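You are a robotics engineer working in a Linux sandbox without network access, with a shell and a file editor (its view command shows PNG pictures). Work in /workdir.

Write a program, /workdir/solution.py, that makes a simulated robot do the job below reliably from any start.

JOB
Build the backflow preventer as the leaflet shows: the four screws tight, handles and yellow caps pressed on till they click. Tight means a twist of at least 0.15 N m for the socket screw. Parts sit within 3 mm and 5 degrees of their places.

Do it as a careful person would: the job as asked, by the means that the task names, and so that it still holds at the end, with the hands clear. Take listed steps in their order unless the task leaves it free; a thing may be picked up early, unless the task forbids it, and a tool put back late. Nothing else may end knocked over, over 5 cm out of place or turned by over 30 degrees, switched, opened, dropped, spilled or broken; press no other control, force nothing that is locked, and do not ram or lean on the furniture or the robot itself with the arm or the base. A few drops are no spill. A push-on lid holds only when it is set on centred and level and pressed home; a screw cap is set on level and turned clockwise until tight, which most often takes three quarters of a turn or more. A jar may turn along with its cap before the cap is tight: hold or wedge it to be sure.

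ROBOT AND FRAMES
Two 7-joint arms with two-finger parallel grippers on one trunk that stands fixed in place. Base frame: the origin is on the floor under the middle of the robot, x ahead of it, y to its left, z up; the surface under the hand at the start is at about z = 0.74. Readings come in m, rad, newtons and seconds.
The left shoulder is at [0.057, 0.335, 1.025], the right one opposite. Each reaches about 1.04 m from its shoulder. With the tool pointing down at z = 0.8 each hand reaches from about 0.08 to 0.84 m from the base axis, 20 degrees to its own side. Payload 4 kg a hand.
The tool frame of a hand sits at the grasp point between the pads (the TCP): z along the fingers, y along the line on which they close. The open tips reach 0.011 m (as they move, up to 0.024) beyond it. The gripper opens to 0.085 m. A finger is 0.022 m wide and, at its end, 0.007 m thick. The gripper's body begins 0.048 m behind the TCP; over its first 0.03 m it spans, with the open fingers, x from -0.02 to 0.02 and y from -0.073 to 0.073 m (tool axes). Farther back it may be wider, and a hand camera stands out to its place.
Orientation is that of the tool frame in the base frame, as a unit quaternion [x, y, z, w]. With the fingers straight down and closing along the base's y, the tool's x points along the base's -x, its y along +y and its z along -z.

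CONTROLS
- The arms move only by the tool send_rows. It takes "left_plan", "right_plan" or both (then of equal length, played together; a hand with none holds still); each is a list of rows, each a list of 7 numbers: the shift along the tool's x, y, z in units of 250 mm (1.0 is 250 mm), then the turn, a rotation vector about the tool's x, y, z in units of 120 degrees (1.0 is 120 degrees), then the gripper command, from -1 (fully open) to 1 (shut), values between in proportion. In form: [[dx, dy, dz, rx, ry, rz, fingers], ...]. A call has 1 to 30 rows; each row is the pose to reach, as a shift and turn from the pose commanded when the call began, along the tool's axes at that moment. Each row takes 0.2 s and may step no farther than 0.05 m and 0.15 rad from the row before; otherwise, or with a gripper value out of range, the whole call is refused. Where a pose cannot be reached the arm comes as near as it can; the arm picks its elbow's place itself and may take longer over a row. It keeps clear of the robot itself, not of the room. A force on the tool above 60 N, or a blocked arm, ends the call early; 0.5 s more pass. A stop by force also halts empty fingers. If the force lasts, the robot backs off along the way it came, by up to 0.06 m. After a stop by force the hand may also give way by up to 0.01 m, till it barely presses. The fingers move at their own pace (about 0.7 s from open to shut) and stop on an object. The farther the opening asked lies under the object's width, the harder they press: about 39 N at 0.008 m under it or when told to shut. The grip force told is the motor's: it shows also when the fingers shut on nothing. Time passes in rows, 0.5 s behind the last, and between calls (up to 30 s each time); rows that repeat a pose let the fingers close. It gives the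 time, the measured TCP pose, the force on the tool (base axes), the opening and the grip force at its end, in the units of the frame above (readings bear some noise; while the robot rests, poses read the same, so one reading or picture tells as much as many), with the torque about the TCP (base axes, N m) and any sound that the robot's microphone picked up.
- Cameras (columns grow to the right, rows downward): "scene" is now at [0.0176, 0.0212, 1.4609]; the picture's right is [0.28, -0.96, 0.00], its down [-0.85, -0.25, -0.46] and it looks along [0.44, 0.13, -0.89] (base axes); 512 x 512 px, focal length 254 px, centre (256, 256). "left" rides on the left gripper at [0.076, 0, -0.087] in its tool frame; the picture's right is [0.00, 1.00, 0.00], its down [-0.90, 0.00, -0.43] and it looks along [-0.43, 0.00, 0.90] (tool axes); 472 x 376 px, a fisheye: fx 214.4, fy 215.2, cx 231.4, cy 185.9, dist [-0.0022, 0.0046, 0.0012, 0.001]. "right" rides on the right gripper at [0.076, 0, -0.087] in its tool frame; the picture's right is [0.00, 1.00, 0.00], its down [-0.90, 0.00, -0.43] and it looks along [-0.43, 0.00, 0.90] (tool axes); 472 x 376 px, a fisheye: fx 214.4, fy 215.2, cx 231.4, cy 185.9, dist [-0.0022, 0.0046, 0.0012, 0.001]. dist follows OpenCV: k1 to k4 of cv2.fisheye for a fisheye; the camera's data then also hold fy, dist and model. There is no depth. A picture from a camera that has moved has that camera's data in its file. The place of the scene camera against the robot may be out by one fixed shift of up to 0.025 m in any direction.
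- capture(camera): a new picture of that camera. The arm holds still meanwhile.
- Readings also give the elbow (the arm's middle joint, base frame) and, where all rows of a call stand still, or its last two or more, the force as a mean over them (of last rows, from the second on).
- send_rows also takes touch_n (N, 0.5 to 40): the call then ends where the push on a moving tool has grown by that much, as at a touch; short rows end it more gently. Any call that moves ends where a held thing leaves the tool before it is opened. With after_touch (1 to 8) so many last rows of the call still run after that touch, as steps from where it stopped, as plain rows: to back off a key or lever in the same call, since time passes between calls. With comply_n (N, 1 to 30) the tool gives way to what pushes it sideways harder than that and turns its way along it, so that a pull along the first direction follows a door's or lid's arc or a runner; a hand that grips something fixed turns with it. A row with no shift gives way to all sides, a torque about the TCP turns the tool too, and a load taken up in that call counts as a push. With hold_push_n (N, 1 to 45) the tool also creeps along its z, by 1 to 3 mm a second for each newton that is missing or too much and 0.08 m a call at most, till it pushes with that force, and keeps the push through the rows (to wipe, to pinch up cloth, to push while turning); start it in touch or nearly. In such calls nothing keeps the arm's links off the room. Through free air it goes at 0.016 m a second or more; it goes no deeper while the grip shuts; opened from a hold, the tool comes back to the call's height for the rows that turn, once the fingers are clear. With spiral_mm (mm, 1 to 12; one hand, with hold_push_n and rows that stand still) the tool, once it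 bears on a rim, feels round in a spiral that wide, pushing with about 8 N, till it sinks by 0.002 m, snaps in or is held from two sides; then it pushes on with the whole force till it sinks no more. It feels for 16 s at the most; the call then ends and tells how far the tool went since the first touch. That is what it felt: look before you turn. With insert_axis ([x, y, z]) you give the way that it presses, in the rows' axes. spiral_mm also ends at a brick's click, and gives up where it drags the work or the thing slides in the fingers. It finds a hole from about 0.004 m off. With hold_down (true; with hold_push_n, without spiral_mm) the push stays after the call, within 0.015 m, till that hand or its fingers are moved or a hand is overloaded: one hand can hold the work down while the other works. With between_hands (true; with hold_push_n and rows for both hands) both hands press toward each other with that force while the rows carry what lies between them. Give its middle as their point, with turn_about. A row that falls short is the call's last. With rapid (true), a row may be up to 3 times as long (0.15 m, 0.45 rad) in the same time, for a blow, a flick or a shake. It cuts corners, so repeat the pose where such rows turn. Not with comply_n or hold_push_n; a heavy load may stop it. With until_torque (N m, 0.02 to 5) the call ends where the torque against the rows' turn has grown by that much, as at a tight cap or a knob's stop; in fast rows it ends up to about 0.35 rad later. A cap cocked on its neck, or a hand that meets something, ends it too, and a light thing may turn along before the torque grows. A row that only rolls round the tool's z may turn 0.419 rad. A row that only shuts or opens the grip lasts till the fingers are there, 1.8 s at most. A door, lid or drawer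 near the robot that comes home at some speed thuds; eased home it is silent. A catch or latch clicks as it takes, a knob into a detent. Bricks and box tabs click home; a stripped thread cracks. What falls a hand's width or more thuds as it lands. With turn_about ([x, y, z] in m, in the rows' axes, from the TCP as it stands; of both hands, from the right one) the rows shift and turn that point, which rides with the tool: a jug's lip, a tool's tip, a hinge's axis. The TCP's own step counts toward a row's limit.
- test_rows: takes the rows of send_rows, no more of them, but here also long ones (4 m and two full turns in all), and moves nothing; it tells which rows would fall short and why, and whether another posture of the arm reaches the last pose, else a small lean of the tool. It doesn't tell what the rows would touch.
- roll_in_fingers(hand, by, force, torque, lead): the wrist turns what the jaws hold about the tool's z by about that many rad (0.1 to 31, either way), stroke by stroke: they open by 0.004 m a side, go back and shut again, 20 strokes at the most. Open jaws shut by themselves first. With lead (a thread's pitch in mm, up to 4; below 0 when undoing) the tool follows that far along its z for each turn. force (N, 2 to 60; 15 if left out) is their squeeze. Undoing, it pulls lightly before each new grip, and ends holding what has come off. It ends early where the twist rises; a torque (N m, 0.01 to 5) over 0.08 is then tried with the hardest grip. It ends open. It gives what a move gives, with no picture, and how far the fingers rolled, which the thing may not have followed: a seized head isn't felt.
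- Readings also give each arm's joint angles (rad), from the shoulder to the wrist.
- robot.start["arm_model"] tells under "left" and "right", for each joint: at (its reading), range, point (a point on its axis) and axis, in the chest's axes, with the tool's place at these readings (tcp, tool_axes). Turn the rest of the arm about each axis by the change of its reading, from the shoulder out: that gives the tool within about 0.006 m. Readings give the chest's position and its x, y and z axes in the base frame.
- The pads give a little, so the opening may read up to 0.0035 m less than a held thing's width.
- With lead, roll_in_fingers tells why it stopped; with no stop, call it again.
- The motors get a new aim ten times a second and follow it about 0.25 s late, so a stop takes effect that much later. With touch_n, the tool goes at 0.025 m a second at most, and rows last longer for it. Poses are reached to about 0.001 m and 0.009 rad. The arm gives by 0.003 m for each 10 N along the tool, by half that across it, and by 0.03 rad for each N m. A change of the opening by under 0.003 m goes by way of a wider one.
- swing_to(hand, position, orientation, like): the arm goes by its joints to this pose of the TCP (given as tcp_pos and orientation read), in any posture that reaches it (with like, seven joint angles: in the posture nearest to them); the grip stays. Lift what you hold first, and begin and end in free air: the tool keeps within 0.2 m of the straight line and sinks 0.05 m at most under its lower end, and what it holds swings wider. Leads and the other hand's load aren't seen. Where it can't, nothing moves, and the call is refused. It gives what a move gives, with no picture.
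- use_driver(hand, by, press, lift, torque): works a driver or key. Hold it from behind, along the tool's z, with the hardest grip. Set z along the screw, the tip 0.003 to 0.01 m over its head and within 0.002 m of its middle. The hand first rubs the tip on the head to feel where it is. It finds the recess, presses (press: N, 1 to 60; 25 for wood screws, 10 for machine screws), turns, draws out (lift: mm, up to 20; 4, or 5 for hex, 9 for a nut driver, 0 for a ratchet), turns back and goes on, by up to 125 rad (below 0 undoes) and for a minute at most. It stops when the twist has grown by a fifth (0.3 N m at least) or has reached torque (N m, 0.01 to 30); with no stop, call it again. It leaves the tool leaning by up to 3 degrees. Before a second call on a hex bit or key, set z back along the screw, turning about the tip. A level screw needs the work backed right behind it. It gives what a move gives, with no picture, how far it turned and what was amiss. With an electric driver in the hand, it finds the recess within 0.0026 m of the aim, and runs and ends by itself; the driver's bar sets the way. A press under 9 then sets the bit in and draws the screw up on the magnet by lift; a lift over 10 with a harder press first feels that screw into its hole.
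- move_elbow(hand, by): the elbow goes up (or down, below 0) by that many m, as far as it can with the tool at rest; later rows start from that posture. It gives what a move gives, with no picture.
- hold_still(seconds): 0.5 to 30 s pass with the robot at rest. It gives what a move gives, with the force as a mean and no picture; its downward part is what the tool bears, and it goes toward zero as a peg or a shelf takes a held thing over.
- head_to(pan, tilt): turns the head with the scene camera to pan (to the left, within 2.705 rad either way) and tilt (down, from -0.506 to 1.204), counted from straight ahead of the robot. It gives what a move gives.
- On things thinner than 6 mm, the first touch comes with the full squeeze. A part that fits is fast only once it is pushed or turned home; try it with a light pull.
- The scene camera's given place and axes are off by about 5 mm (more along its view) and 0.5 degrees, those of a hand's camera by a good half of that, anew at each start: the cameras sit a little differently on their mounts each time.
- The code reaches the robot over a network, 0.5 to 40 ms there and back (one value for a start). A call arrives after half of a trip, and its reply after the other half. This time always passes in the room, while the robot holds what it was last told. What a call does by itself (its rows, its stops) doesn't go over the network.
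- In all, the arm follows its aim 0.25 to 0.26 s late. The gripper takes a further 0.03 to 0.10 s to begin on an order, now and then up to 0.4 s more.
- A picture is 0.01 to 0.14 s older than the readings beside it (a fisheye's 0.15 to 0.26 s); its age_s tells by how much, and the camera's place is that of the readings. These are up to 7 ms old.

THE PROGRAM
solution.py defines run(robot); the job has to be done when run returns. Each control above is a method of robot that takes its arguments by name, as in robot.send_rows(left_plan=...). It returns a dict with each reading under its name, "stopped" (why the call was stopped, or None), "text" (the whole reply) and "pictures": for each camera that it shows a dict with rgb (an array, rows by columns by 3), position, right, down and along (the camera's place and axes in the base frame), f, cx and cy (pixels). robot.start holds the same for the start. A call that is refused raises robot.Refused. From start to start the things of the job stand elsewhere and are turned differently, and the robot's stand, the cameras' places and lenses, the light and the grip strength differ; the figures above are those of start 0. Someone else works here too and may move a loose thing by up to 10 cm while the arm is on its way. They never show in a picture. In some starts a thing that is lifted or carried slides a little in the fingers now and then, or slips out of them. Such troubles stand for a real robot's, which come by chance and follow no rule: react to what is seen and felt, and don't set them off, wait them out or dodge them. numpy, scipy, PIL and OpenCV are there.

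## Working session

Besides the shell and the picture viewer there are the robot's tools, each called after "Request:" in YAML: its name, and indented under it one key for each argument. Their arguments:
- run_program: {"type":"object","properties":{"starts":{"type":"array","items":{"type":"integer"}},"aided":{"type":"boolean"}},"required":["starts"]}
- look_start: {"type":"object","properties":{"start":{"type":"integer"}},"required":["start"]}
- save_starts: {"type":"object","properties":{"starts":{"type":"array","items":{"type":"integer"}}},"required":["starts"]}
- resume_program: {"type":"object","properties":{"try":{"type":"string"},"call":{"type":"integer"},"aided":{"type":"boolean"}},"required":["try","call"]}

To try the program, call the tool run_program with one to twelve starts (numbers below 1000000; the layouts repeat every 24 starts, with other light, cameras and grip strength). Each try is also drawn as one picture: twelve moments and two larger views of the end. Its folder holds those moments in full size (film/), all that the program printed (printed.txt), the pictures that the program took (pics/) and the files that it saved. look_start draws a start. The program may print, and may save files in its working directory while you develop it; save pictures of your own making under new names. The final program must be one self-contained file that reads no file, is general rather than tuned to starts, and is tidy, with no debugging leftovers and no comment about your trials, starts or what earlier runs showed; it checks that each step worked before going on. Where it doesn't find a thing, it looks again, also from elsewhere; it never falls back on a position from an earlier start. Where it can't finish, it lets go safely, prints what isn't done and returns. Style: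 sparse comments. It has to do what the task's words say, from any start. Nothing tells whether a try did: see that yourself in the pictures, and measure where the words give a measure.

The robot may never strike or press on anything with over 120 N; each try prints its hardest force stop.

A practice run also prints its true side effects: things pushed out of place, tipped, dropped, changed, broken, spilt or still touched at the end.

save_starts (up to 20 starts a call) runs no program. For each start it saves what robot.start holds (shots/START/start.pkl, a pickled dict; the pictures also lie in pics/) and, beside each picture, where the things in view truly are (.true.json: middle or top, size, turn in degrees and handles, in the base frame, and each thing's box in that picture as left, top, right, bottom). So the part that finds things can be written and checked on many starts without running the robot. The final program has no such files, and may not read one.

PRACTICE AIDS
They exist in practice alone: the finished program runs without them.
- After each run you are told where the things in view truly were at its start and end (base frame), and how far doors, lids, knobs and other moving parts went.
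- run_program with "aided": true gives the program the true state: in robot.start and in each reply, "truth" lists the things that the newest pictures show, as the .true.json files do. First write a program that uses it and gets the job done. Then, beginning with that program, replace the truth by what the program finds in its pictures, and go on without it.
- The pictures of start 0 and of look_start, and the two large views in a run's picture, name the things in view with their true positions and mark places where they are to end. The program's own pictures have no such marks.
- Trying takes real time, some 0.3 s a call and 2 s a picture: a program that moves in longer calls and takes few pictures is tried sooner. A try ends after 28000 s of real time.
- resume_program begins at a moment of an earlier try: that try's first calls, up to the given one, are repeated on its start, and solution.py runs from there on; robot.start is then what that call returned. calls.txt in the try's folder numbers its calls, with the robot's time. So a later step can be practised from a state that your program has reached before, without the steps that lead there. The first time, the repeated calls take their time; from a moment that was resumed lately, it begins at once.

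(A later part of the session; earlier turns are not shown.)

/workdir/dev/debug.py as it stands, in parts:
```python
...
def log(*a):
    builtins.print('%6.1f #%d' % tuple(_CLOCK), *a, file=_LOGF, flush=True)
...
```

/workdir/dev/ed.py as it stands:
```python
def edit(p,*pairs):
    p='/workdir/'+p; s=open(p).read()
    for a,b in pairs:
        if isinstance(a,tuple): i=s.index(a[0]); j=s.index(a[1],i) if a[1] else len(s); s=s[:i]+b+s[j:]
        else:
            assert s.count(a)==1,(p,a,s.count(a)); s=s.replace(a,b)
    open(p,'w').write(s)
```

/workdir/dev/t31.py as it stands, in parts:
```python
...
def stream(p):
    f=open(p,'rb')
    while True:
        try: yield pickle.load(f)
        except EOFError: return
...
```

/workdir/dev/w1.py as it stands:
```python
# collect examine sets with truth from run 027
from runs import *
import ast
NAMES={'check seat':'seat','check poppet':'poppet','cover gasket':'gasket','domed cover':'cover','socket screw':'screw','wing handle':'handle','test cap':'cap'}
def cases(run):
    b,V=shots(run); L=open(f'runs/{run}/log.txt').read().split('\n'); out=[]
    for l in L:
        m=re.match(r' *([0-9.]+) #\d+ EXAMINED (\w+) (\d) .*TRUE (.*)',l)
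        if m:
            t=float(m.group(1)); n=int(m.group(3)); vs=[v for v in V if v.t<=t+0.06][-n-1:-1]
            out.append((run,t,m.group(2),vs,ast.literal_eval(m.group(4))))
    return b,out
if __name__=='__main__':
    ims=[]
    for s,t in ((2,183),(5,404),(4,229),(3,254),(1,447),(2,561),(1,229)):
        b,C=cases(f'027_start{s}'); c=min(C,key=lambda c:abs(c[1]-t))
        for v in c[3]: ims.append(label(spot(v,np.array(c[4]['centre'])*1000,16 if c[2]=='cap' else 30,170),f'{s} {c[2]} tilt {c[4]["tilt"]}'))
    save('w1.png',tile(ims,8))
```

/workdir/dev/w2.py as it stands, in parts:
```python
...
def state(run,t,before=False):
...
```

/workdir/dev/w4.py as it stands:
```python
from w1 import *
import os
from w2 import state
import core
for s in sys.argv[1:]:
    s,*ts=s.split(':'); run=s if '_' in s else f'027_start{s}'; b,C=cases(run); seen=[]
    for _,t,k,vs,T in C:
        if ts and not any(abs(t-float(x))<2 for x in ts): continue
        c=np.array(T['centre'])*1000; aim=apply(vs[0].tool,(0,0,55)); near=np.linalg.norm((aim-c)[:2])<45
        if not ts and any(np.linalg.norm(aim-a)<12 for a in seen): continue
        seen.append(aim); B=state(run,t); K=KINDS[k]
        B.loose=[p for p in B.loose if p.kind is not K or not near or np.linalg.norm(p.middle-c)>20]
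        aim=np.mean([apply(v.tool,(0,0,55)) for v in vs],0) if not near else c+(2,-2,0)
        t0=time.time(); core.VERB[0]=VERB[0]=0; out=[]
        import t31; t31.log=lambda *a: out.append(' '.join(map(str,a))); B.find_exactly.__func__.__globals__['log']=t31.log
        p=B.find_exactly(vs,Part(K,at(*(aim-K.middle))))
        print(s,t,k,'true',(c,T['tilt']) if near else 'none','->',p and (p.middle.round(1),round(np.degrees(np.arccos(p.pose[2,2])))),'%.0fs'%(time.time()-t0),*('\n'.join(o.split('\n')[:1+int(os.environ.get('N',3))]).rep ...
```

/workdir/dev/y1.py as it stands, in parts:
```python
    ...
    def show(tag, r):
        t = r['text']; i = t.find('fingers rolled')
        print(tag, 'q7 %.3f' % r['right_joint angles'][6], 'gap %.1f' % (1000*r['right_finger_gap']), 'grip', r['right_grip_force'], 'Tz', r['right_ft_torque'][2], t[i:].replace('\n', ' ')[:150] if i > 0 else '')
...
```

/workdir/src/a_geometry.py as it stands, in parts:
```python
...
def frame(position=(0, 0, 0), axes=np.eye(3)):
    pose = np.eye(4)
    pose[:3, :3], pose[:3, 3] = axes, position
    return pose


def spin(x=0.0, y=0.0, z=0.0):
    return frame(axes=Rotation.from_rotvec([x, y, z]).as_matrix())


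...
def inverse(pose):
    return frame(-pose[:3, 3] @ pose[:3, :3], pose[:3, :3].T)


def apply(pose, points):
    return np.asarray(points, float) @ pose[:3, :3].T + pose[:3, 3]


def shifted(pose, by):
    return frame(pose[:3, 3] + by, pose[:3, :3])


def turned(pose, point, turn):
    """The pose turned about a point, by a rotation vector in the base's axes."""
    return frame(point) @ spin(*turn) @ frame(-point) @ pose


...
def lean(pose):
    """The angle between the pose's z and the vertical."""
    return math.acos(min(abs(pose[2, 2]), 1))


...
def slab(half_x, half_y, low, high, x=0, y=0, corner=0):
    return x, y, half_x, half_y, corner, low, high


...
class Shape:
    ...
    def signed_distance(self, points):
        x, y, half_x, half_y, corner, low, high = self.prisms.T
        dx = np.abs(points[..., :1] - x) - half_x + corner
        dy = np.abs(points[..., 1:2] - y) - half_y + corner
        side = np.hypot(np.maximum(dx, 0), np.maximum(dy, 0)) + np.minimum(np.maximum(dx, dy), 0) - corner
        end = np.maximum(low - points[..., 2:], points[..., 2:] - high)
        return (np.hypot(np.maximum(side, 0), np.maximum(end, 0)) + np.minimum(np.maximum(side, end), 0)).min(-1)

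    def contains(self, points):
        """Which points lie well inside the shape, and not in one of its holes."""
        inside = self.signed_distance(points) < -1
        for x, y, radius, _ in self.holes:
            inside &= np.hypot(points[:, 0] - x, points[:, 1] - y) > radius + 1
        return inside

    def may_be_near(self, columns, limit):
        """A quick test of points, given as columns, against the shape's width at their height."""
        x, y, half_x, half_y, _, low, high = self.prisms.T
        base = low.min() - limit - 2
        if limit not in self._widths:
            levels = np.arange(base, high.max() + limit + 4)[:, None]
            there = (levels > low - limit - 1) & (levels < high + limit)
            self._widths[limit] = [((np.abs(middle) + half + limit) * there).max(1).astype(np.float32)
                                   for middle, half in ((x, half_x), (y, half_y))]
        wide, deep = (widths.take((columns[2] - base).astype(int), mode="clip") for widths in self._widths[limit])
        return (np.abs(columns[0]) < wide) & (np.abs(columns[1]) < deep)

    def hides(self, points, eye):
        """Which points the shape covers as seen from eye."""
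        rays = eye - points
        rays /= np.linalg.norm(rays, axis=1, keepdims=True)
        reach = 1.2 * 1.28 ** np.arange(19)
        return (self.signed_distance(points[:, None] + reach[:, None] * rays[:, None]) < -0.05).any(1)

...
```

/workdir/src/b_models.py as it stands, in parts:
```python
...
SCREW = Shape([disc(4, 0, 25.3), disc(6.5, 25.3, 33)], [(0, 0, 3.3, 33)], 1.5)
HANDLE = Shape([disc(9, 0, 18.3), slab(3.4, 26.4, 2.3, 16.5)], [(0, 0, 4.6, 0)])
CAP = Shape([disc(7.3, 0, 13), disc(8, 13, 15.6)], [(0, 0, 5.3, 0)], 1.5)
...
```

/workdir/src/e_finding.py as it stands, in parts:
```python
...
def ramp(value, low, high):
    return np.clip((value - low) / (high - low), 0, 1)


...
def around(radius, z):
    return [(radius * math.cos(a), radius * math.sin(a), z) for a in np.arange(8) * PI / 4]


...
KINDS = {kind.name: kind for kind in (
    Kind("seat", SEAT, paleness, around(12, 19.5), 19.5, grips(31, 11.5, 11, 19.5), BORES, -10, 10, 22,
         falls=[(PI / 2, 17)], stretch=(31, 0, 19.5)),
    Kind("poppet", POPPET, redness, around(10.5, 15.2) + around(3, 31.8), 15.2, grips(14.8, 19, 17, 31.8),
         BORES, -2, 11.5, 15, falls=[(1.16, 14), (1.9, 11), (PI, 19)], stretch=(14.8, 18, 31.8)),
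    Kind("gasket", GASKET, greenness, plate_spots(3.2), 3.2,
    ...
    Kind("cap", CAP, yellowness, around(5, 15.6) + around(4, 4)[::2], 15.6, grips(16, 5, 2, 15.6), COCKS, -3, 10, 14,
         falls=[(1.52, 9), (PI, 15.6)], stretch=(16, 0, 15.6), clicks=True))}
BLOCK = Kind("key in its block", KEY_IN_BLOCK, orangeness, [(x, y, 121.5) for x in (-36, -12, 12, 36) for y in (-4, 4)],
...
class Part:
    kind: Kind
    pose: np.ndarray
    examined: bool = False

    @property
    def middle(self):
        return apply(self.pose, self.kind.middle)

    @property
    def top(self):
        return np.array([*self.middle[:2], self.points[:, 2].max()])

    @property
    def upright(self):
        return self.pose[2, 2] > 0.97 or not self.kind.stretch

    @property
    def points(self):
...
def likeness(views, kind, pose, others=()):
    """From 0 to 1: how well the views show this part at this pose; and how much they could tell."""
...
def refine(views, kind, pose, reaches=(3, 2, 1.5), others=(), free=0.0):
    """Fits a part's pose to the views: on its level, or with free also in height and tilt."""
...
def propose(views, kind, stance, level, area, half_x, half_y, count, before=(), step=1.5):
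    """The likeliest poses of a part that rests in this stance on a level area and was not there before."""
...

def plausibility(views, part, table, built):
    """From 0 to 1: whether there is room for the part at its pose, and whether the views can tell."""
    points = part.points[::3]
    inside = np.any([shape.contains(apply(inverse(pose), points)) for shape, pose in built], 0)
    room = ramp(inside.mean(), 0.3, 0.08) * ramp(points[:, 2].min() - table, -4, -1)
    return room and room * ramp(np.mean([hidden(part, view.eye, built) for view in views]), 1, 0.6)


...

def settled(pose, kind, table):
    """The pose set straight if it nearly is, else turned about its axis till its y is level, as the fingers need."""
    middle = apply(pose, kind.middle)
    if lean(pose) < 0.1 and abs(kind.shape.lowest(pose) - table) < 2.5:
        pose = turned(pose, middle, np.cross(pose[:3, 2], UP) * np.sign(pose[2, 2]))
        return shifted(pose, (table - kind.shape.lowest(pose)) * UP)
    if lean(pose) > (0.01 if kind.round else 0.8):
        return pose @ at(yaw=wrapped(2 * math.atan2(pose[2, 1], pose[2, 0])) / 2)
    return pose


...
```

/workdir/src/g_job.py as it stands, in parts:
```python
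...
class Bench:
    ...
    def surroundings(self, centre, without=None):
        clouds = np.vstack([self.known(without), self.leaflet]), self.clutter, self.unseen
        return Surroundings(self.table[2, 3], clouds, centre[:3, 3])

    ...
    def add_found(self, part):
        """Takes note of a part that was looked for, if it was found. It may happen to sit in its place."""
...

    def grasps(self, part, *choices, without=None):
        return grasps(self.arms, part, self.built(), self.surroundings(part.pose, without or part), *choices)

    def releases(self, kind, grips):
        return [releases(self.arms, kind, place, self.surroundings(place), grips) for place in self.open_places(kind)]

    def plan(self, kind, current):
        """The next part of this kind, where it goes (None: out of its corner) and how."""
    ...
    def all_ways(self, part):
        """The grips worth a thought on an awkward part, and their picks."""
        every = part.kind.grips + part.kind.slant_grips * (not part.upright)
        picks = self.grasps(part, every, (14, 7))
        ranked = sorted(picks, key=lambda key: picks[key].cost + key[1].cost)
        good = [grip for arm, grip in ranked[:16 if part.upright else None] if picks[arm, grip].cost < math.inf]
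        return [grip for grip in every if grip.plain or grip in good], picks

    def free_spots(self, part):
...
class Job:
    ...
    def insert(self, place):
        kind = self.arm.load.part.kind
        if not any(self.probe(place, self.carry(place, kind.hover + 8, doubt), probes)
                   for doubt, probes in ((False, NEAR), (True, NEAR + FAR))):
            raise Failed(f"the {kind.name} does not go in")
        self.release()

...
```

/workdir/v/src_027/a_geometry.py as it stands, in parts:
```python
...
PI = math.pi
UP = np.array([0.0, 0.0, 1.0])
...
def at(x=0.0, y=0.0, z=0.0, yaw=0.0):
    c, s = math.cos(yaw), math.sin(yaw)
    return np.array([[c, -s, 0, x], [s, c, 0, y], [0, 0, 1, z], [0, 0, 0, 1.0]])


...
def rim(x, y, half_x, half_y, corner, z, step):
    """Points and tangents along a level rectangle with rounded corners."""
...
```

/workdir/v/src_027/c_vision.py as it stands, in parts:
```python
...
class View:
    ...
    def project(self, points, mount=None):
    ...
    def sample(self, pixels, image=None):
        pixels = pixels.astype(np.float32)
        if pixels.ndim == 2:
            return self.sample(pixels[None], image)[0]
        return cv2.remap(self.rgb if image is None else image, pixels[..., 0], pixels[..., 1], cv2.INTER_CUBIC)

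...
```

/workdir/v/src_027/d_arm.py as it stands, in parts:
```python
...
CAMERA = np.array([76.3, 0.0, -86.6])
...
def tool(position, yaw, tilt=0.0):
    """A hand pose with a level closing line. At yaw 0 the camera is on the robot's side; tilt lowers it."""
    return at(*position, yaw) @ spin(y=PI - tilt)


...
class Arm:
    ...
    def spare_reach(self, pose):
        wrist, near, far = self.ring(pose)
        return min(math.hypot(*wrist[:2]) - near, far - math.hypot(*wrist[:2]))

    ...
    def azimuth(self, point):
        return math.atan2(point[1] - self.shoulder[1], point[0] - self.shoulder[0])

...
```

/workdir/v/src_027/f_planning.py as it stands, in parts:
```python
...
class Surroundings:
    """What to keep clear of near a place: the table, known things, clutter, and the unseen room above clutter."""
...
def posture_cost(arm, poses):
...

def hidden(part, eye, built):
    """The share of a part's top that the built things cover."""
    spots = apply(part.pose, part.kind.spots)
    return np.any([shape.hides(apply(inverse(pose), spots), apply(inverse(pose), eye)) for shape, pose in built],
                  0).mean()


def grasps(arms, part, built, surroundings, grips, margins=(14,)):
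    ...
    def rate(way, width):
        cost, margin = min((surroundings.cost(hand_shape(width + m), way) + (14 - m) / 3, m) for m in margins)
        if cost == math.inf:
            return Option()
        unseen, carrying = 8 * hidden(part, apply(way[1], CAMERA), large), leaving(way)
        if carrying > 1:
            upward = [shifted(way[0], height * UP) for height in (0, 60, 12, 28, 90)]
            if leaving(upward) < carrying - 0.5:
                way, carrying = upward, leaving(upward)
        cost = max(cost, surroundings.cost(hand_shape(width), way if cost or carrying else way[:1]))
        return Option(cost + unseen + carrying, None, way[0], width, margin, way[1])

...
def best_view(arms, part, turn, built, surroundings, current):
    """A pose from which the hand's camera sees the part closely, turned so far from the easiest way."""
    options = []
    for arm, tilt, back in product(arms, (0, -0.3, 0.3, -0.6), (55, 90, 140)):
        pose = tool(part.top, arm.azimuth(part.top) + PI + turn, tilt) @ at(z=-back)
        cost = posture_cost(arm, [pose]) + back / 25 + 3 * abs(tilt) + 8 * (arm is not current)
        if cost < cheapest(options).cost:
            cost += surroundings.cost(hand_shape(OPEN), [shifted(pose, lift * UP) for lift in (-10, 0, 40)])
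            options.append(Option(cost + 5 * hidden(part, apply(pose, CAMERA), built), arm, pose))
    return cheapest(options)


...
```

View /workdir/w1.png

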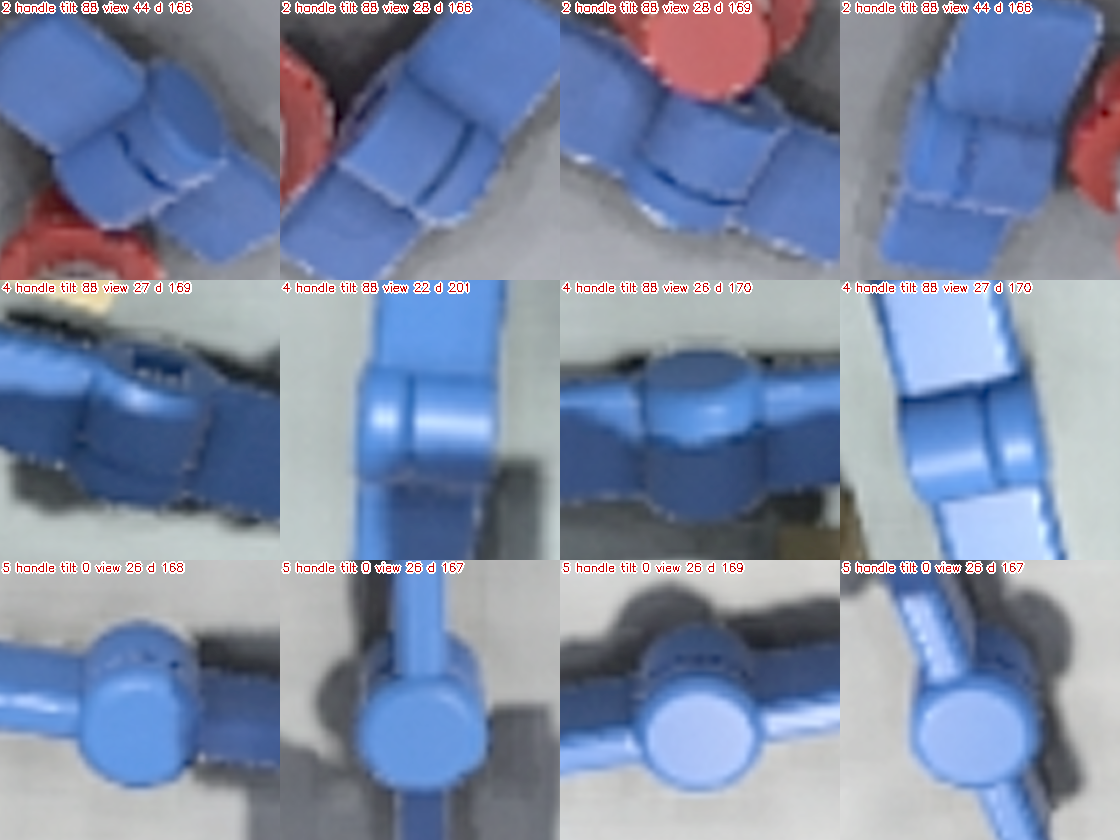

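```bash
cd /workdir && export OMP_NUM_THREADS=1 OPENBLAS_NUM_THREADS=1 && python3 - <<'EOF'
import sys; sys.path.insert(0,'dev')
from ed import edit
edit('src/b_models.py',
("slab(3.4, 26.4, 2.3, 16.5)], [(0, 0, 4.6, 0)])","slab(3.4, 26.4, 2.3, 16.5)], [(0, 0, 4.6, 0), (0, 0, 9, 12.3)])"))
edit('src/e_finding.py',
(("def plausibility(","def settled("),'''def hollowness(views, part):
    """From -1 to 1: whether the foot of a handle or cap shows a dark socket, and its top none."""
    votes = weights = 0
    for view, (z, side) in product(views, ((0, -1), (2 * part.kind.middle[2], 1))):
        way = apply(inverse(part.pose), view.eye) - z * UP
        facing = side * way[2] / np.linalg.norm(way)
        pixels = view.project(apply(part.pose, around(1.5, z) + around(3, z) + around(6.3, z)))
        if facing > 0.3 and view.sample(pixels, view.free).mean() > 0.8:
            light = np.log(np.maximum(view.sample(pixels).sum(1), 0) + 30)
            dark = ramp(np.median(light[16:]) - np.median(light[:16]), 0.05, 0.3)
            votes, weights = votes + facing * side * (0.4 - dark), weights + facing
    return votes / (0.6 * weights + 0.2)


def plausibility(views, part, table, built):
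    """About 1 if there is room for the part at its pose, the views can tell, and it is the likely way round."""
    points = part.points[::3]
    inside = np.any([shape.contains(apply(inverse(pose), points)) for shape, pose in built], 0)
    room = ramp(inside.mean(), 0.3, 0.08) * ramp(points[:, 2].min() - table, -4, -1)
    shown = room and ramp(np.mean([hidden(part, view.eye, built) for view in views]), 1, 0.6)
    way_round = (0.85 if part.pose[2, 2] < -0.8 else 1) + (0.3 * hollowness(views, part) if part.kind.clicks else 0)
    return room * shown * way_round


def find_lying(views, before, kind, areas, others, free, count, plausible):
    """Sightings of a part in any stance on any of the areas (pose and half sizes), less what the views before show."""
    def best(poses, count):
        poses = [pose for pose in poses if plausible(Part(kind, shifted(pose, 5 * free * UP)))]
        return sorted(poses, key=lambda pose: 0.5 * likeness(before, kind, pose, others)[0]
                      - likeness(views, kind, pose, others)[0])[:count]

    found = []
    for stance in kind.stances:
        poses = best([pose for area, *size in areas for pose in propose(views, kind, *stance, area, *size, count, before)], 4)
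        turns = [yaw * PI / 6 * UP for yaw in range(1, 12) if lean(stance[0]) > 0.1] + around(0.45, 0) * free
        poses += best([turned(pose, apply(pose, kind.middle), turn) for pose in poses[:2] for turn in turns], 3)
        found += [refine(views, kind, pose, (4, 3, 2, 1.5), others, free) for pose in poses]
    for part in found:
        part.score = (part.score - 0.8 * likeness(before, kind, part.pose, others)[0]) * plausible(part)
    return [part for part in found if part.score > 0.12]


'''))
edit('src/f_planning.py',
("product(arms, (0, -0.3, 0.3, -0.6), (55, 90, 140))","product(arms, (0.35, 0.15, 0, -0.3, -0.6), (45, 80, 140))"),
("3 * abs(tilt) + 8 * (arm","6 * (0.35 - tilt) + 8 * (arm"))
EOF
cat > dev/w5.py <<'EOF'
from w1 import *
for s,t,k,ax,z in ((4,441,'handle',(1,0.06,0),748.8),(2,561,'handle',(0.68,0.73,0),748.8),(5,404,'cap',(-0.33,0.94,0),747.5)):
    b,C=cases(f'027_start{s}'); c=min(C,key=lambda c:abs(c[1]-t)); K=KINDS[k]; m=np.array(c[4]['centre'])*1000; m[2]=z
    for sg in (1,-1):
        P=at(*m,math.atan2(sg*ax[1],sg*ax[0]))@spin(y=PI/2)@frame(-K.middle)
        p=refine(c[3],K,P,(3,2,1.5),(),0.3); r=9 if k=='handle' else 7.4
        prof=[]
        for zz in np.arange(9,15.1,0.5):
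            pts,tg=rim(0,0,r,r,r,zz,1); vals=[]
            for v in c[3]:
                ok=~K.shape.hides(pts*(1.05,1.05,1),apply(inverse(p.pose),v.eye))&(apply(p.pose,pts)[:,2]>m[2]+3); vals+=list(np.log(v.sample(v.project(apply(p.pose,pts[ok]))).sum(1)))
            prof.append(np.mean(vals))
        print(s,k,sg,'%.2f'%p.score,'hollow %.2f'%hollowness(c[3],p),p.middle,np.round(np.array(prof)-np.mean(prof),2))
EOF
timeout 200 python3 dev/w5.py; (N=2 timeout 350 python3 dev/w4.py 2 5:404:233 9 > o1.txt 2>&1 & N=2 timeout 350 python3 dev/w4.py 1:229 3:476 4 > o2.txt 2>&1; wait); cat o1.txt o2.txt | sed -e 's/array(//g' -e 's/  */ /g'
```

```text
4 handle 1 0.49 hollow 0.59 [470.42 -11.3  750.13] [-0.08 -0.08 -0.09 -0.13 -0.17 -0.15 -0.07  0.02  0.1   0.14  0.16  0.17  0.18]
4 handle -1 0.48 hollow -0.58 [470.47 -11.27 750.68] [-0.02 -0.03 -0.03 -0.02 -0.02 -0.02 -0.01 -0.01 -0.    0.01  0.02  0.04  0.07]
2 handle 1 0.38 hollow -0.04 [640.17  69.06 748.93] [ 0.01  0.01  0.01  0.01  0.01  0.01  0.01  0.01  0.   -0.01 -0.02 -0.03 -0.03]
2 handle -1 0.41 hollow -0.00 [640.    68.91 748.66] [ 0.08  0.07  0.05 -0.02 -0.12 -0.21 -0.21 -0.11  0.01  0.09  0.12  0.12  0.13]
5 cap 1 0.37 hollow -0.56 [437.16  28.96 746.4 ] [ 0.18  0.17  0.15  0.14  0.12  0.1   0.08  0.04 -0.02 -0.09 -0.18 -0.3  -0.39]
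5 cap -1 0.28 hollow -0.48 [438.03  28.43 747.96] [-0.01 -0.01 -0.01 -0.01 -0.01 -0.    0.01  0.01  0.02  0.03  0.02  0.   -0.03]
2 183.2 cap true ([683., 34., 748.]), 0) -> ([682.9, 34.5, 747.8]), 0) 30s 
 flat 0.84/269 [682.9 34.5 747.8] 1.00 
 prop 0.66/261 [682.3 35. 748.4] 0.99 
2 561.3 handle true ([640., 69., 749.]), 88) -> ([640. , 68.9, 748.3]), 90) 35s 
 flat 0.41/559 [640. 68.9 748.3] 0.00 
 flat 0.41/559 [640. 68.9 748.3] 0.00 
5 233.2 handle true ([421., -88., 749.]), 0) -> ([420.8, -88.4, 749.2]), 0) 36s 
 flat 0.75/612 [420.8 -88.4 749.2] 1.00 
 prop 0.60/604 [420.8 -88.4 749.2] 1.00 
5 404.4 cap true ([438., 29., 748.]), 90) -> ([439. , 29.2, 748.6]), 93) 23s 
 prop 0.53/509 [439. 29.2 748.6] -0.06 
 flat 0.51/519 [438.5 29.1 747.1] 0.05 
9 182.3 cap true ([559., -75., 748.]), 0) -> ([558.6, -76.1, 747.8]), 180) 25s 
 flat 0.49/350 [558.6 -76.1 747.8] -1.00 
 flat 0.48/170 [558.5 -75.7 747.8] 1.00 
9 683.7 handle true ([ 429., -174., 749.]), 0) -> ([ 429.5, -173.5, 749.2]), 0) 32s 
 flat 0.74/528 [ 429.5 -173.5 749.2] 1.00 
 prop 0.59/529 [ 429.5 -173.5 748.8] 1.00 
1 229.6 seat true ([545., 111., 807.]), 87) -> ([545.1, 110.4, 807.7]), 98) 14s 
 prop 0.41/672 [545.1 110.4 807.7] -0.13 
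 prop 0.30/710 [545.3 111.4 812.9] 0.03 
3 476.5 seat true ([595., 111., 807.]), 100) -> ([597.8, 109.8, 814.9]), 72) 15s 
 prop 0.71/382 [595.2 69.1 800.2] 1.00 
 prop 0.61/396 [594.9 70.2 801.3] 0.96 
4 229.5 cap true ([494., 86., 811.]), 30) -> ([494.3, 86. , 809.8]), 20) 23s 
 prop 0.56/339 [494.3 86. 809.8] 0.94 
 prop 0.53/344 [494.3 84.4 812. ] 0.96 
4 441.9 handle true ([471., -11., 749.]), 88) -> ([470.6, -10.9, 748.3]), 90) 39s 
 flat 0.56/623 [470.6 -10.9 748.3] 0.00 
 flat 0.56/623 [470.6 -10.9 748.3] 0.00 
```

```bash
cd /workdir && export OMP_NUM_THREADS=1 OPENBLAS_NUM_THREADS=1 && python3 - <<'EOF'
import sys; sys.path.insert(0,'dev')
from ed import edit
edit('src/b_models.py',("(0, 0, 9, 12.3)","(0, 0, 9, 11.7)"))
edit('src/a_geometry.py',
(("    def contains(","    def may_be_near("),'''    def clearance(self, points):
        """The signed distance, with the holes drilled through."""
        return np.max([self.signed_distance(points)]
                      + [radius - np.hypot(*(points[:, :2] - (x, y)).T) for x, y, radius, _ in self.holes], 0)

'''))
edit('src/e_finding.py',
("falls=[(1.52, 9), (PI, 15.6)]","falls=[(PI / 2, 9), (PI, 15.6)]"),
("def hollowness(views, part):","def hollowness(views, part, built):"),
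("""        pixels = view.project(apply(part.pose, around(1.5, z) + around(3, z) + around(6.3, z)))
        if facing > 0.3 and view.sample(pixels, view.free).mean() > 0.8:
""","""        spots = apply(part.pose, around(1.5, z) + around(3, z) + around(6.3, z))
        pixels = view.project(spots)
        if facing > 0.3 and view.sample(pixels, view.free).mean() > 0.8 and hidden(spots, view.eye, built) < 0.1:
"""),
(("def plausibility(","def find_lying("),'''def hidden(points, eye, things):
    """The share of the points that the things cover."""
    return np.any([shape.hides(apply(inverse(pose), points), apply(inverse(pose), eye)) for shape, pose in things],
                  0).mean()


def plausibility(views, part, table, built):
    """About 1 if the part has room and support at its pose, the views can tell, and it is the likely way round."""
    points = part.points[::2]
    gaps = np.min([shape.clearance(apply(inverse(pose), points)) for shape, pose in built], 0)
    room = ramp(np.mean(gaps < -1), 0.3, 0.08) * ramp(points[:, 2].min() - table, -4, -1)
    shown = room and ramp(np.mean([hidden(part.spots, view.eye, built) for view in views]), 1, 0.6)
    support = 1 - 0.2 * ramp(min(gaps.min(), points[:, 2].min() - table), 2, 5)
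    way_round = 1 - 0.15 * (part.pose[2, 2] < -0.8)
    if shown and part.kind.clicks:
        way_round = way_round ** 2 + 0.3 * hollowness(views, part, built)
    return room * shown * support * way_round


'''),
("""    @property
    def placed(self):""","""    @property
    def spots(self):
        return apply(self.pose, self.kind.spots)

    @property
    def placed(self):"""))
edit('src/f_planning.py',
(("def hidden(","def grasps("),""),
("hidden(part, apply(way[1]","hidden(part.spots, apply(way[1]"),
("hidden(part, apply(pose, CAMERA)","hidden(part.spots, apply(pose, CAMERA)"))
edit('src/g_job.py',("hidden(part, view.eye","hidden(part.spots, view.eye"))
EOF
cat > dev/w6.py <<'EOF'
from w2 import *
def posed(K,m,ax,yaw=0):
    ax=np.array(ax,float); ax/=np.linalg.norm(ax)
    return Part(K,at(*m,math.atan2(ax[1],ax[0]) if abs(ax[2])<0.999 else yaw)@spin(y=math.acos(ax[2]))@frame(-K.middle),True)
CASES=[(1,447,'poppet',(375.1,92.1,751.7),(-0.79,-0.51,-0.32)),(0,518,'poppet',(233.5,-68.3,751.7),(-0.79,0.49,-0.32)),(2,561,'handle',(640,68.9,748.3),(-0.68,-0.73,0)),(4,441,'handle',(470.6,-10.9,748.3),(1,0.06,0)),
 (5,404,'cap',(438.4,29,748),(0.33,-0.94,0)),(5,842,'cap',(576,74,748),(0.45,-0.89,0)),(1,229,'seat',(545,111,807),(0.1,-1,0.05)),(7,880,'screw',(515,151,745),(0.75,0.66,0.12)),
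 (6,243,'gasket',(483.2,84.1,801.6),(0,0,1),np.radians(-11)),(8,241,'gasket',(370.9,230.8,757.7),(-0.08,0,1)),(3,254,'poppet',(381,172,755.9),(0,0,-1)),(2,183,'cap',(683,34,747.8),(0,0,-1))]
def case(i):
    s,t,k,m,ax,*y=CASES[i]; B=state(f'027_start{s}',t); K=KINDS[k]; p=posed(K,m,ax,*y); B.loose=[q for q in B.loose if q.kind is not K or np.linalg.norm(q.middle-p.middle)>15]; B.add_found(p); return B,p
if __name__=='__main__':
  for i in map(int,sys.argv[1:]):
    B,p=case(i); K=p.kind; t0=time.time()
    grips,picks=B.all_ways(p); ok=sorted([(round(o.cost,1),a.side[0],round(np.degrees(np.arccos(-g.pose[2,2]))*np.sign(g.pose[0,2])),round(np.degrees(lean(o.grasp)))) for (a,g),o in picks.items() if o.cost<math.inf])
    print(i,CASES[i][:3],(inverse(B.body)@p.pose)[:3,3],len(K.slant_grips),'picks',len(ok),sorted({(o[2],) for o in ok}),ok[:6],'%.0fs'%(time.time()-t0))
    print('   spots',len(B.free_spots(p)))
    try: q,place,o=B.plan(K,None); print('   plan',o.cost,place is None)
    except Failed as e: print('   FAIL')
EOF
(timeout 550 python3 dev/w6.py 0 1 2 3 4 > o1.txt 2>&1 & timeout 550 python3 dev/w6.py 5 6 7 8 9 10 11 > o2.txt 2>&1; wait); cat o1.txt o2.txt | sed -e 's/np.float64//g' -e 's/  */ /g' | cut -c1-330
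```

```text
0 (1, 447, 'poppet') [-157.11 9.85 -43.18] 86 picks 17 [(-113,), (-101,), (-90,), (90,), (101,), (112,)] [((0.1), 'r', 112, 4), ((0.1), 'r', 112, 4), ((0.4), 'r', 101, 8), ((0.5), 'r', 101, 8), ((0.5), 'r', 101, 8), ((0.8), 'l', 112, 4)] 0s
 spots 3
 FAIL
1 (0, 518, 'poppet') [-248.65 -216.27 -43.12] 86 picks 20 [(-113,), (-101,), (-90,), (90,), (101,), (112,)] [((0.2), 'l', 112, 4), ((0.2), 'l', 112, 4), ((1.0), 'r', -90, 19), ((1.8), 'l', 101, 8), ((1.8), 'l', 101, 8), ((1.9), 'l', 101, 8)] 0s
 spots 3
 FAIL
2 (2, 561, 'handle') [-98.77 85.3 -51.7 ] 260 picks 103 [(-113,), (-101,), (-90,), (-79,), (-67,), (-56,), (-45,), (34,), (45,), (56,), (68,), (79,), (90,), (101,), (112,)] [((0.5), 'l', 68, 22), ((0.5), 'r', 79, 11), ((0.5), 'r', 79, 11), ((0.5), 'r', 79, 11), ((0.7), 'l', -67, 23), ((0.8), 'l', 79, 11)] 2s
 spots 3
 FAIL
3 (4, 441, 'handle') [ -83.22 -101.53 -51.7 ] 260 picks 122 [(-124,), (-113,), (-101,), (-90,), (-79,), (-67,), (79,), (90,), (101,), (112,), (124,)] [((0.2), 'l', -90, 0), ((0.2), 'l', -90, 0), ((0.2), 'l', -90, 0), ((0.2), 'l', -90, 0), ((0.2), 'l', -79, 11), ((0.2), 'l', -79, 11)] 1s
 spots 3
 FAIL
4 (5, 404, 'cap') [-159.04 96.11 -52. ] 260 picks 144 [(-135,), (-124,), (-113,), (-101,), (-90,), (-79,), (-67,), (-56,), (-54,), (-45,), (-43,), (45,), (56,), (68,), (79,), (90,), (101,), (112,), (124,), (135,)] [((0.2), 'l', -90, 0), ((0.2), 'l', -90, 0), ((0.2), 'l', -90, 0), ((0.2), 'l', -90, 0), ((0.2), 'l', -90, 0), ((0.2
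 spots 3
 plan 17.170796458741442 False
5 (5, 842, 'cap') [-22.34 140.62 -52. ] 260 picks 0 [] [] 2s
 spots 3
 FAIL
6 (1, 229, 'seat') [-0.83 30.28 6.52] 260 picks 110 [(-135,), (-124,), (-113,), (-101,), (-90,), (-79,), (-67,), (-56,), (-45,), (34,), (45,), (56,), (68,), (79,), (90,), (101,), (112,), (124,), (135,)] [((3.4), 'l', -90, 3), ((3.4), 'r', 90, 3), ((3.6), 'l', -90, 3), ((3.6), 'l', -79, 8), ((3.6), 'r', 79, 8), ((3.6), 'r', 90, 3
 spots 2
 FAIL
7 (7, 880, 'screw') [-92.44 -0.01 -56.97] 260 picks 0 [] [] 2s
 spots 3
 plan 43.20404472073561 True
8 (6, 243, 'gasket') [-11.56 -6.08 0. ] 0 picks 0 [] [] 0s
 spots 3
 FAIL
9 (8, 241, 'gasket') [-174.01 190.84 -43.89] 0 picks 0 [] [] 0s
 spots 3
 plan 21.091857679329255 True
10 (3, 254, 'poppet') [-213.98 81.88 -28.2 ] 86 picks 0 [] [] 0s
 spots 3
 FAIL
11 (2, 183, 'cap') [-62.01 43.7 -44.4 ] 260 picks 40 [(-157,), (-146,), (-135,), (124,), (135,), (146,), (158,)] [((0.2), 'r', 146, 34), ((0.2), 'r', 146, 34), ((0.2), 'r', 158, 23), ((0.2), 'r', 158, 23), ((0.2), 'r', 158, 23), ((0.2), 'r', 158, 23)] 6s
 spots 3
 FAIL
```

```bash
cd /workdir && export OMP_NUM_THREADS=1 OPENBLAS_NUM_THREADS=1 && cat > dev/w7.py <<'EOF'
from w6 import *
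B,p=case(2); print(next(stream('runs/027_start2/calls.pkl'))[2]['arm_model']['left'])
a=B.arms[0]
# posture cost by lean direction (wrist's side, relative to azimuth; 0 = wrist beyond the tip) and tilt (+ camera below)
for xy in ((400,100),(500,0),(330,250),(620,0)):
  print(xy)
  for tilt in (-1.1,-0.95,-0.8,-0.6,0.6,0.8):
    row=[]
    for d in range(0,360,30):
        yaw=a.azimuth(xy)+np.radians(d)+(PI if tilt>0 else 0); P=tool((*xy,750),yaw,tilt)@at(z=-20)
        c=posture_cost(a,[P,P@at(z=-50)]); row.append('%4.1f'%c if c<99 else '  r ' if a.spare_reach(P)<0 else '  t ')
    print('  %5.2f'%tilt,*row)
EOF
timeout 300 python3 dev/w7.py
```

```text
{'at': [0.00122, 0.39724, -0.74438, 1.41983, 0.26721, 1.42646, 2.39791], 'range': [[-3.05433, 3.05433], [-2.19911, 2.19911], [-3.05433, 3.05433], [0.03491, 2.53073], [-3.05433, 3.05433], [-2.04204, 2.04204], [-3.05433, 3.05433]], 'point': [[0.06, 0.33, -0.1284], [0.06, 0.3354, 0.0], [0.1414, 0.3417, 0.194], [0.2188, 0.3369, 0.3897], [0.3665, 0.1924, 0.3616], [0.4435, 0.1212, 0.3465], [0.4435, 0.1209, 0.1791]], 'axis': [[0.0, 0.0, -1.0], [0.0011, 1.0, 0.0], [0.3869, -0.0004, 0.9221], [0.6256, 0.7348, -0.2621], [0.728, -0.6706, -0.1426], [0.6774, 0.7356, -0.0008], [0.0003, -0.0014, -1.0]], 'slides': [False, False, False, False, False, False, False], 'tcp': [0.4435, 0.1207, 0.037], 'tool_axes': [[-1.0, 0.0007, -0.0003], [0.0007, 1.0, -0.0014], [0.0003, -0.0014, -1.0]]}
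(400, 100)
  -1.10   t    t    t    t    t    r    r    r    t    t    t    t 
  -0.95   t    t    t    t    t    r    r    r    t    t    t    t 
  -0.80   t    t    t    t    t    r    r    r    t    t    t    t 
  -0.60   t    t    t    t    t    t    r    t    t    t    t    t 
   0.60  0.0  0.2  0.3  0.5  0.6   t    r    t   0.6  0.5  0.3  0.2
   0.80   t   1.8  0.6  0.7  0.9   r    r    r   0.9  0.7  0.6  1.8
(500, 0)
  -1.10   r    r    r   4.0   t    t    t    t    t   4.0   r    r 
  -0.95   r    r    r   3.2   t    t    t    t    t   3.2   r    r 
  -0.80   r    r    t   2.2  2.6   t    t    t   2.6  2.2   t    r 
  -0.60   r    t   2.3  1.5  1.2  2.3   t   2.3  1.2  1.5  2.3   t 
   0.60   r    t   0.3  0.5  0.6  1.8  2.8  1.8  0.6  0.5  0.3   t 
   0.80   r    r    t   0.7  0.9  1.0  1.2  1.0  0.9  0.7   t    r 
(330, 250)
  -1.10   t    t    t    t    t    r    r    r    t    t    t    t 
  -0.95   t    t    t    t    t    r    r    r    t    t    t    t 
  -0.80   t    t    t    t    t    r    r    r    t    t    t    t 
  -0.60   t    t    t    t    r    r    r    r    r    t    t    t 
   0.60  0.0  0.2  0.3  0.5   r    r    r    r    r   0.5  0.3  0.2
   0.80  0.2  0.4  0.6  0.7  2.2   r    r    r   2.2  0.7  0.6  0.4
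(620, 0)
  -1.10   r    r    r    r   4.0   t    t    t   4.0   r    r    r 
  -0.95   r    r    r   4.0  2.8   t    t    t   2.8  4.0   r    r 
  -0.80   r    r    r   1.2  1.3   t    t    t   1.3  1.2   r    r 
  -0.60   r    r    r   0.6  0.3  1.5   t   1.5  0.3  0.6   r    r 
   0.60   r    r    r   0.5  0.6  2.1   t   2.1  0.6  0.5   r    r 
   0.80   r    r    r   0.8  0.9  1.0  1.3  1.0  0.9  0.8   r    r 
```

```bash
cd /workdir && export OMP_NUM_THREADS=1 OPENBLAS_NUM_THREADS=1 && cat > dev/w7.py <<'EOF'
from w6 import *
th=lambda g: int(round(np.degrees(np.arccos(-g.pose[2,2]))*np.sign(g.pose[0,2]+g.pose[1,2])))
for i in (2,11,6):
    B,p=case(i); K=p.kind; grips,picks=B.all_ways(p)
    print(i,'picks',{(a.side[0],th(g)):0 for (a,g),o in picks.items() if o.cost<99}.keys())
    stance=K.stances[int(p.pose[2,2]<-0.7)][0]
    for spot in B.free_spots(p):
      for nm,ar in (('real',B.surroundings(spot,p)),('empty',Surroundings(740,[np.zeros((0,3))]*3,spot[:3,3]))):
        ok={}
        for yaw in np.arange(12)*PI/6 if not(K.round and i!=11) else [0]:
            for (a,g),o in releases(B.arms,K,spot@at(yaw=yaw)@stance,ar,grips).items():
                if o.cost<99: ok[a.side[0],th(g)]=round(min(ok.get((a.side[0],th(g)),99),o.cost))
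        print('  ',spot[:2,3].round(),nm,ok)
EOF
timeout 500 python3 dev/w7.py | sed -e "s/'//g" -e 's/, /,/g'
```

```text
2 picks dict_keys([(l,-113),(l,-101),(l,-90),(l,-79),(l,-67),(l,-56),(l,-45),(r,-45),(l,34),(l,45),(l,56),(l,68),(r,68),(l,79),(r,79),(l,90),(r,90),(l,101),(l,112)])
   [485. -10.] real {(l,0): 0,(r,0): 0,(l,-9): 0,(r,-9): 0,(l,9): 0,(r,9): 0,(l,-17): 0,(r,-17): 0,(l,17): 0,(r,17): 0,(l,-26): 0,(r,-26): 0,(l,26): 0,(r,26): 0,(l,-34): 1,(r,-34): 1,(l,34): 0,(r,34): 0}
   [485. -10.] empty {(l,0): 0,(r,0): 0,(l,-9): 0,(r,-9): 0,(l,9): 0,(r,9): 0,(l,-17): 0,(r,-17): 0,(l,17): 0,(r,17): 0,(l,-26): 0,(r,-26): 0,(l,26): 0,(r,26): 0,(l,-34): 1,(r,-34): 1,(l,34): 0,(r,34): 0}
   [485.  40.] real {(l,0): 0,(r,0): 0,(l,-9): 0,(r,-9): 0,(l,9): 0,(r,9): 0,(l,-17): 0,(r,-17): 0,(l,17): 0,(r,17): 0,(l,-26): 0,(r,-26): 0,(l,26): 0,(r,26): 0,(l,-34): 2,(r,-34): 1,(l,34): 0,(r,34): 0}
   [485.  40.] empty {(l,0): 0,(r,0): 0,(l,-9): 0,(r,-9): 0,(l,9): 0,(r,9): 0,(l,-17): 0,(r,-17): 0,(l,17): 0,(r,17): 0,(l,-26): 0,(r,-26): 0,(l,26): 0,(r,26): 0,(l,-34): 2,(r,-34): 1,(l,34): 0,(r,34): 0}
   [485. -60.] real {(l,0): 0,(r,0): 0,(l,-9): 0,(r,-9): 0,(l,9): 0,(r,9): 0,(l,-17): 0,(r,-17): 0,(l,17): 0,(r,17): 0,(l,-26): 0,(r,-26): 1,(l,26): 0,(r,26): 0,(l,-34): 1,(r,-34): 2,(l,34): 0,(r,34): 0}
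   [485. -60.] empty {(l,0): 0,(r,0): 0,(l,-9): 0,(r,-9): 0,(l,9): 0,(r,9): 0,(l,-17): 0,(r,-17): 0,(l,17): 0,(r,17): 0,(l,-26): 0,(r,-26): 1,(l,26): 0,(r,26): 0,(l,-34): 1,(r,-34): 2,(l,34): 0,(r,34): 0}
11 picks dict_keys([(l,-157),(r,-157),(l,-146),(r,-146),(l,-135),(r,-135),(l,124),(r,124),(l,135),(r,135),(l,146),(r,146),(l,158),(r,158)])
   [485. -10.] real {}
   [485. -10.] empty {}
   [485.  40.] real {}
   [485.  40.] empty {}
   [485. -60.] real {}
   [485. -60.] empty {}
6 picks dict_keys([(l,-135),(l,-124),(l,-113),(l,-101),(l,-90),(r,-90),(l,-79),(r,-79),(l,-67),(r,-67),(l,-56),(r,-56),(l,-45),(r,-45),(r,34),(l,45),(r,45),(l,56),(r,56),(l,68),(r,68),(l,79),(r,79),(l,90),(r,90),(l,101),(l,112),(l,124),(l,135)])
   [360.  65.] real {(l,0): 0,(r,0): 0,(l,-9): 1,(r,-9): 0,(l,9): 0,(r,9): 0,(l,-17): 1,(r,-17): 0,(l,17): 0,(r,17): 0,(l,-26): 2,(r,-26): 1,(l,26): 0,(r,26): 0,(r,-34): 2,(l,34): 0,(r,34): 0}
   [360.  65.] empty {(l,0): 0,(r,0): 0,(l,-9): 1,(r,-9): 0,(l,9): 0,(r,9): 0,(l,-17): 1,(r,-17): 0,(l,17): 0,(r,17): 0,(l,-26): 2,(r,-26): 1,(l,26): 0,(r,26): 0,(r,-34): 2,(l,34): 0,(r,34): 0}
   [460.  65.] real {(l,0): 0,(r,0): 0,(l,-9): 0,(r,-9): 0,(l,9): 0,(r,9): 0,(l,-17): 0,(r,-17): 0,(l,17): 0,(r,17): 0,(l,-26): 1,(r,-26): 0,(l,26): 1,(r,26): 1,(l,-34): 2,(r,-34): 1,(l,34): 1,(r,34): 1}
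   [460.  65.] empty {(l,0): 0,(r,0): 0,(l,-9): 0,(r,-9): 0,(l,9): 0,(r,9): 0,(l,-17): 0,(r,-17): 0,(l,17): 0,(r,17): 0,(l,-26): 1,(r,-26): 0,(l,26): 0,(r,26): 0,(l,-34): 2,(r,-34): 1,(l,34): 0,(r,34): 0}
```

```bash
cd /workdir && for s in 9 2; do awk '/PLAN cap/{n++} n>=1 && n<=2' runs/027_start$s/log.txt | grep -v 'capture' | sed -e 's/  */ /g' -e 's/q \[[^]]*\]//' -e 's/ \. send_rows//' | cut -c1-200 | awk '/PLAN/{c=0} {c++} c<=12' | head -$((s==9?24:12)); done; grep -A8 'PLAN handle left cost 51.0' runs/027_start4/log.txt | sed -e 's/  */ /g' -e 's/q \[[^]]*\]//' | cut -c1-250
```

```text
 93.3 #56 PLAN cap left cost 33.4 tilt 0.80 w 64+0 [-36.04 -15.65 -60. ] -> None tilt 0.80
 125.2 #57 l 7 [515.2 -39. 915.1] gap 64.5 grip 0.2 F [0.4, 0.0, -0.5] T [-0.03, -0.03, -0.04]  
 128.2 #58 . move_elbow l 0 {'by': 0.05004247790881027} [515.1 -38.9 915. ] gap 64.5 grip 0.0 F [0.7, -0.3, -0.7] T [0.01, 0.05, -0.01]  
 133.4 #59 l 11 {'touch_n': 7} [515.4 -37.6 810.3] gap 64.5 grip 0.0 F [0.3, 0.1, -0.1] T [-0.01, 0.01, -0.01]  
 133.4 #60 close look: hidden
 136.0 #61 l 10 {'touch_n': 5} [551.6 -36.9 779.3] gap 64.5 grip 0.5 F [-0.8, -0.6, 0.7] T [-0.04, 0.03, -0.02]  
 137.1 #62 l 7 {'touch_n': 4} [551.6 -37. 778.8] gap 64.5 grip 0.0 F [0.4, 0.1, 0.3] T [0.01, 0.02, -0.03]  stopped in row 3 (left hand): the force on the tool changed by as much as was asked; the com
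 140.0 #63 l 12 [551.6 -70.7 777.5] gap 64.5 grip 1.2 F [-2.8, 1.0, -0.5] T [0.02, 0.01, 0.12]  
 140.7 #64 l 1 [551.6 -71.3 782.7] gap 64.6 grip 0.7 F [-3.2, 0.8, -1.5] T [-0.03, 0.05, 0.12]  
 142.8 #65 l 8 [516.5 -70.2 818.7] gap 64.6 grip 0.0 F [0.2, 0.4, -0.5] T [0.0, 0.03, 0.0]  
 144.6 #66 l 6 [516.9 -71.3 915. ] gap 85.2 grip 0.0 F [-0.3, -0.6, 1.6] T [0.01, 0.07, 0.01]  
 149.4 #67 l 20 [553.2 -95.2 915.1] gap 85.2 grip 0.1 F [0.1, 1.0, 0.0] T [-0.02, -0.04, 0.0]  
 182.3 #85 PLAN cap left cost 49.1 tilt 0.80 w 64+0 [-36.63 -16.14 -44.4 ] -> None tilt 0.80
 232.4 #86 l 4 [559.4 -98. 913.7] gap 64.5 grip 0.0 F [0.8, 0.9, -1.1] T [-0.06, -0.01, 0.01]  
 235.6 #87 l 13 [514.8 -37.7 916.3] gap 64.5 grip 0.0 F [-0.5, 0.0, 0.3] T [-0.06, -0.02, -0.01]  
 237.0 #88 . move_elbow l 0 {'by': 0.01983532014123307} [515.1 -38.3 916.6] gap 64.5 grip 0.0 F [0.0, -0.2, -0.4] T [-0.02, 0.0, -0.01]  
 242.2 #89 l 11 {'touch_n': 7} [515.6 -36.9 808.7] gap 64.5 grip 0.0 F [0.0, 0.5, -0.3] T [0.04, 0.0, 0.01]  
 244.7 #90 l 10 {'touch_n': 5} [550.5 -39.3 779.9] gap 64.5 grip 0.1 F [-0.1, -0.1, 0.1] T [-0.03, -0.01, 0.0]  
 247.1 #91 l 8 {'touch_n': 4} [551.3 -37.6 775.9] gap 64.5 grip 0.2 F [0.2, 0.1, 0.1] T [0.0, 0.02, -0.02]  stopped in row 8 (left hand): the force on the tool changed by as much as was asked; the com
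 250.0 #92 l 12 [550.6 -70.7 775.7] gap 64.6 grip 0.3 F [0.4, 2.3, 1.9] T [-0.08, -0.04, 0.0]  
 250.7 #93 l 1 [550.7 -70.4 779.6] gap 64.4 grip 0.1 F [-0.4, -0.6, -1.2] T [-0.01, 0.0, -0.01]  
 252.8 #94 l 8 [514.9 -71.1 815.5] gap 64.4 grip 0.0 F [0.2, -0.1, 1.0] T [0.0, 0.0, 0.0]  
 254.6 #95 l 6 [514.3 -70.9 913.8] gap 85.3 grip 0.1 F [0.3, 1.0, -0.2] T [-0.02, -0.01, 0.0]  
 259.4 #96 l 20 [553.2 -95.2 915. ] gap 85.3 grip 0.0 F [0.1, 0.7, 0.1] T [-0.01, -0.01, -0.01]  
 89.1 #52 PLAN cap right cost 27.3 tilt 1.12 w 64+0 [-39.34 21.99 -60. ] -> None tilt 1.12
 122.9 #53 l 16 [ 400. 581.6 1000.4] gap 84.8 grip 0.0 F [0.3, -0.6, 0.2] T [-0.01, 0.03, 0.0]  
 127.2 #54 r 18 [645.9 24.1 911. ] gap 64.3 grip 0.1 F [0.3, 0.0, -0.6] T [-0.01, 0.0, 0.0]  
 128.8 #55 . move_elbow r 0 {'by': 0.024704016486860384} [646.3 23.7 911.4] gap 64.3 grip 0.0 F [-0.6, 1.1, -0.5] T [0.01, 0.0, -0.01]  
 134.4 #56 r 13 {'touch_n': 7} [645.8 23.2 795.4] gap 64.3 grip 0.0 F [-0.2, 0.0, -0.1] T [0.0, 0.02, 0.01]  
 134.4 #57 close look 0.72 [0.07 0.17] 0.0
 137.2 #58 r 10 {'touch_n': 5} [678.9 -8.3 774.8] gap 64.3 grip 0.0 F [1.1, -0.5, -0.7] T [-0.01, 0.02, 0.0]  
 138.7 #59 r 5 {'touch_n': 4} [678.8 -5.2 773.2] gap 64.3 grip 0.1 F [-1.5, -0.7, 2.7] T [0.05, -0.12, 0.0]  
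 141.7 #60 r 12 [657.4 16.6 773.1] gap 64.3 grip 0.0 F [0.8, -1.5, 4.9] T [0.03, -0.17, -0.1]  
 142.4 #61 r 1 [655.1 17. 775.3] gap 64.3 grip 0.0 F [-0.8, -0.2, 0.1] T [0.02, 0.02, 0.01]  
 144.3 #62 r 7 [623. 48.2 796.3] gap 64.3 grip 0.1 F [-0.3, 0.1, -0.4] T [0.01, -0.03, 0.0]  
 146.3 #63 r 7 [622.4 48.2 916.1] gap 85.4 grip 0.0 F [0.4, -0.7, -0.2] T [-0.03, 0.01, 0.03]  
 441.9 #192 PLAN handle left cost 51.0 tilt 0.43 w 53+14 [ -65.09 -100.77 -48.74] -> [-85. -75. -60.] tilt 1.18
 465.9 #193 . send_rows l 6 [469.5 -11. 914.1] gap 66.6 grip 0.0 F [-0.3, -0.2, -0.8] T [0.03, 0.02, -0.03]  
 470.4 #194 . send_rows l 20 [450.5 -12.6 915.5] gap 66.6 grip 0.1 F [-0.6, -0.4, -0.1] T [0.03, -0.02, -0.02]  
 474.0 #195 . send_rows l 15 [436.3 -12.7 915.8] gap 66.6 grip 0.0 F [0.3, 0.6, 0.3] T [0.04, -0.01, 0.03]  
 475.4 #196 . move_elbow l 0 {'by': 0.012104130413199755} [436.4 -12.7 915.5] gap 66.6 grip 0.1 F [-0.3, 0.1, -0.1] T [0.02, 0.01, 0.0]  
 480.6 #197 . send_rows l 11 {'touch_n': 7} [434.5 -11.8 807.8] gap 66.6 grip 0.0 F [-0.9, -0.2, 0.7] T [0.01, 0.03, 0.01]  
 482.6 #198 . send_rows l 10 {'touch_n': 5} [447.8 -13.8 785.8] gap 67.2 grip 0.9 F [-1.0, 0.0, 3.2] T [-0.11, 0.05, -0.03]  stopped in row 8 (left hand): the force on the tool changed by as much as was asked; the commanded pose now lies on the row's
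 482.6 #198 contact [-1. 0. 3.2] [-0.11 0.05 -0.03] [ 11.88 -32.66 -38.29]
 484.4 #199 . send_rows l 6 [434.1 -11.9 807.5] gap 67.0 grip 0.0 F [0.2, -1.4, 0.2] T [0.01, -0.02, 0.01]  
```

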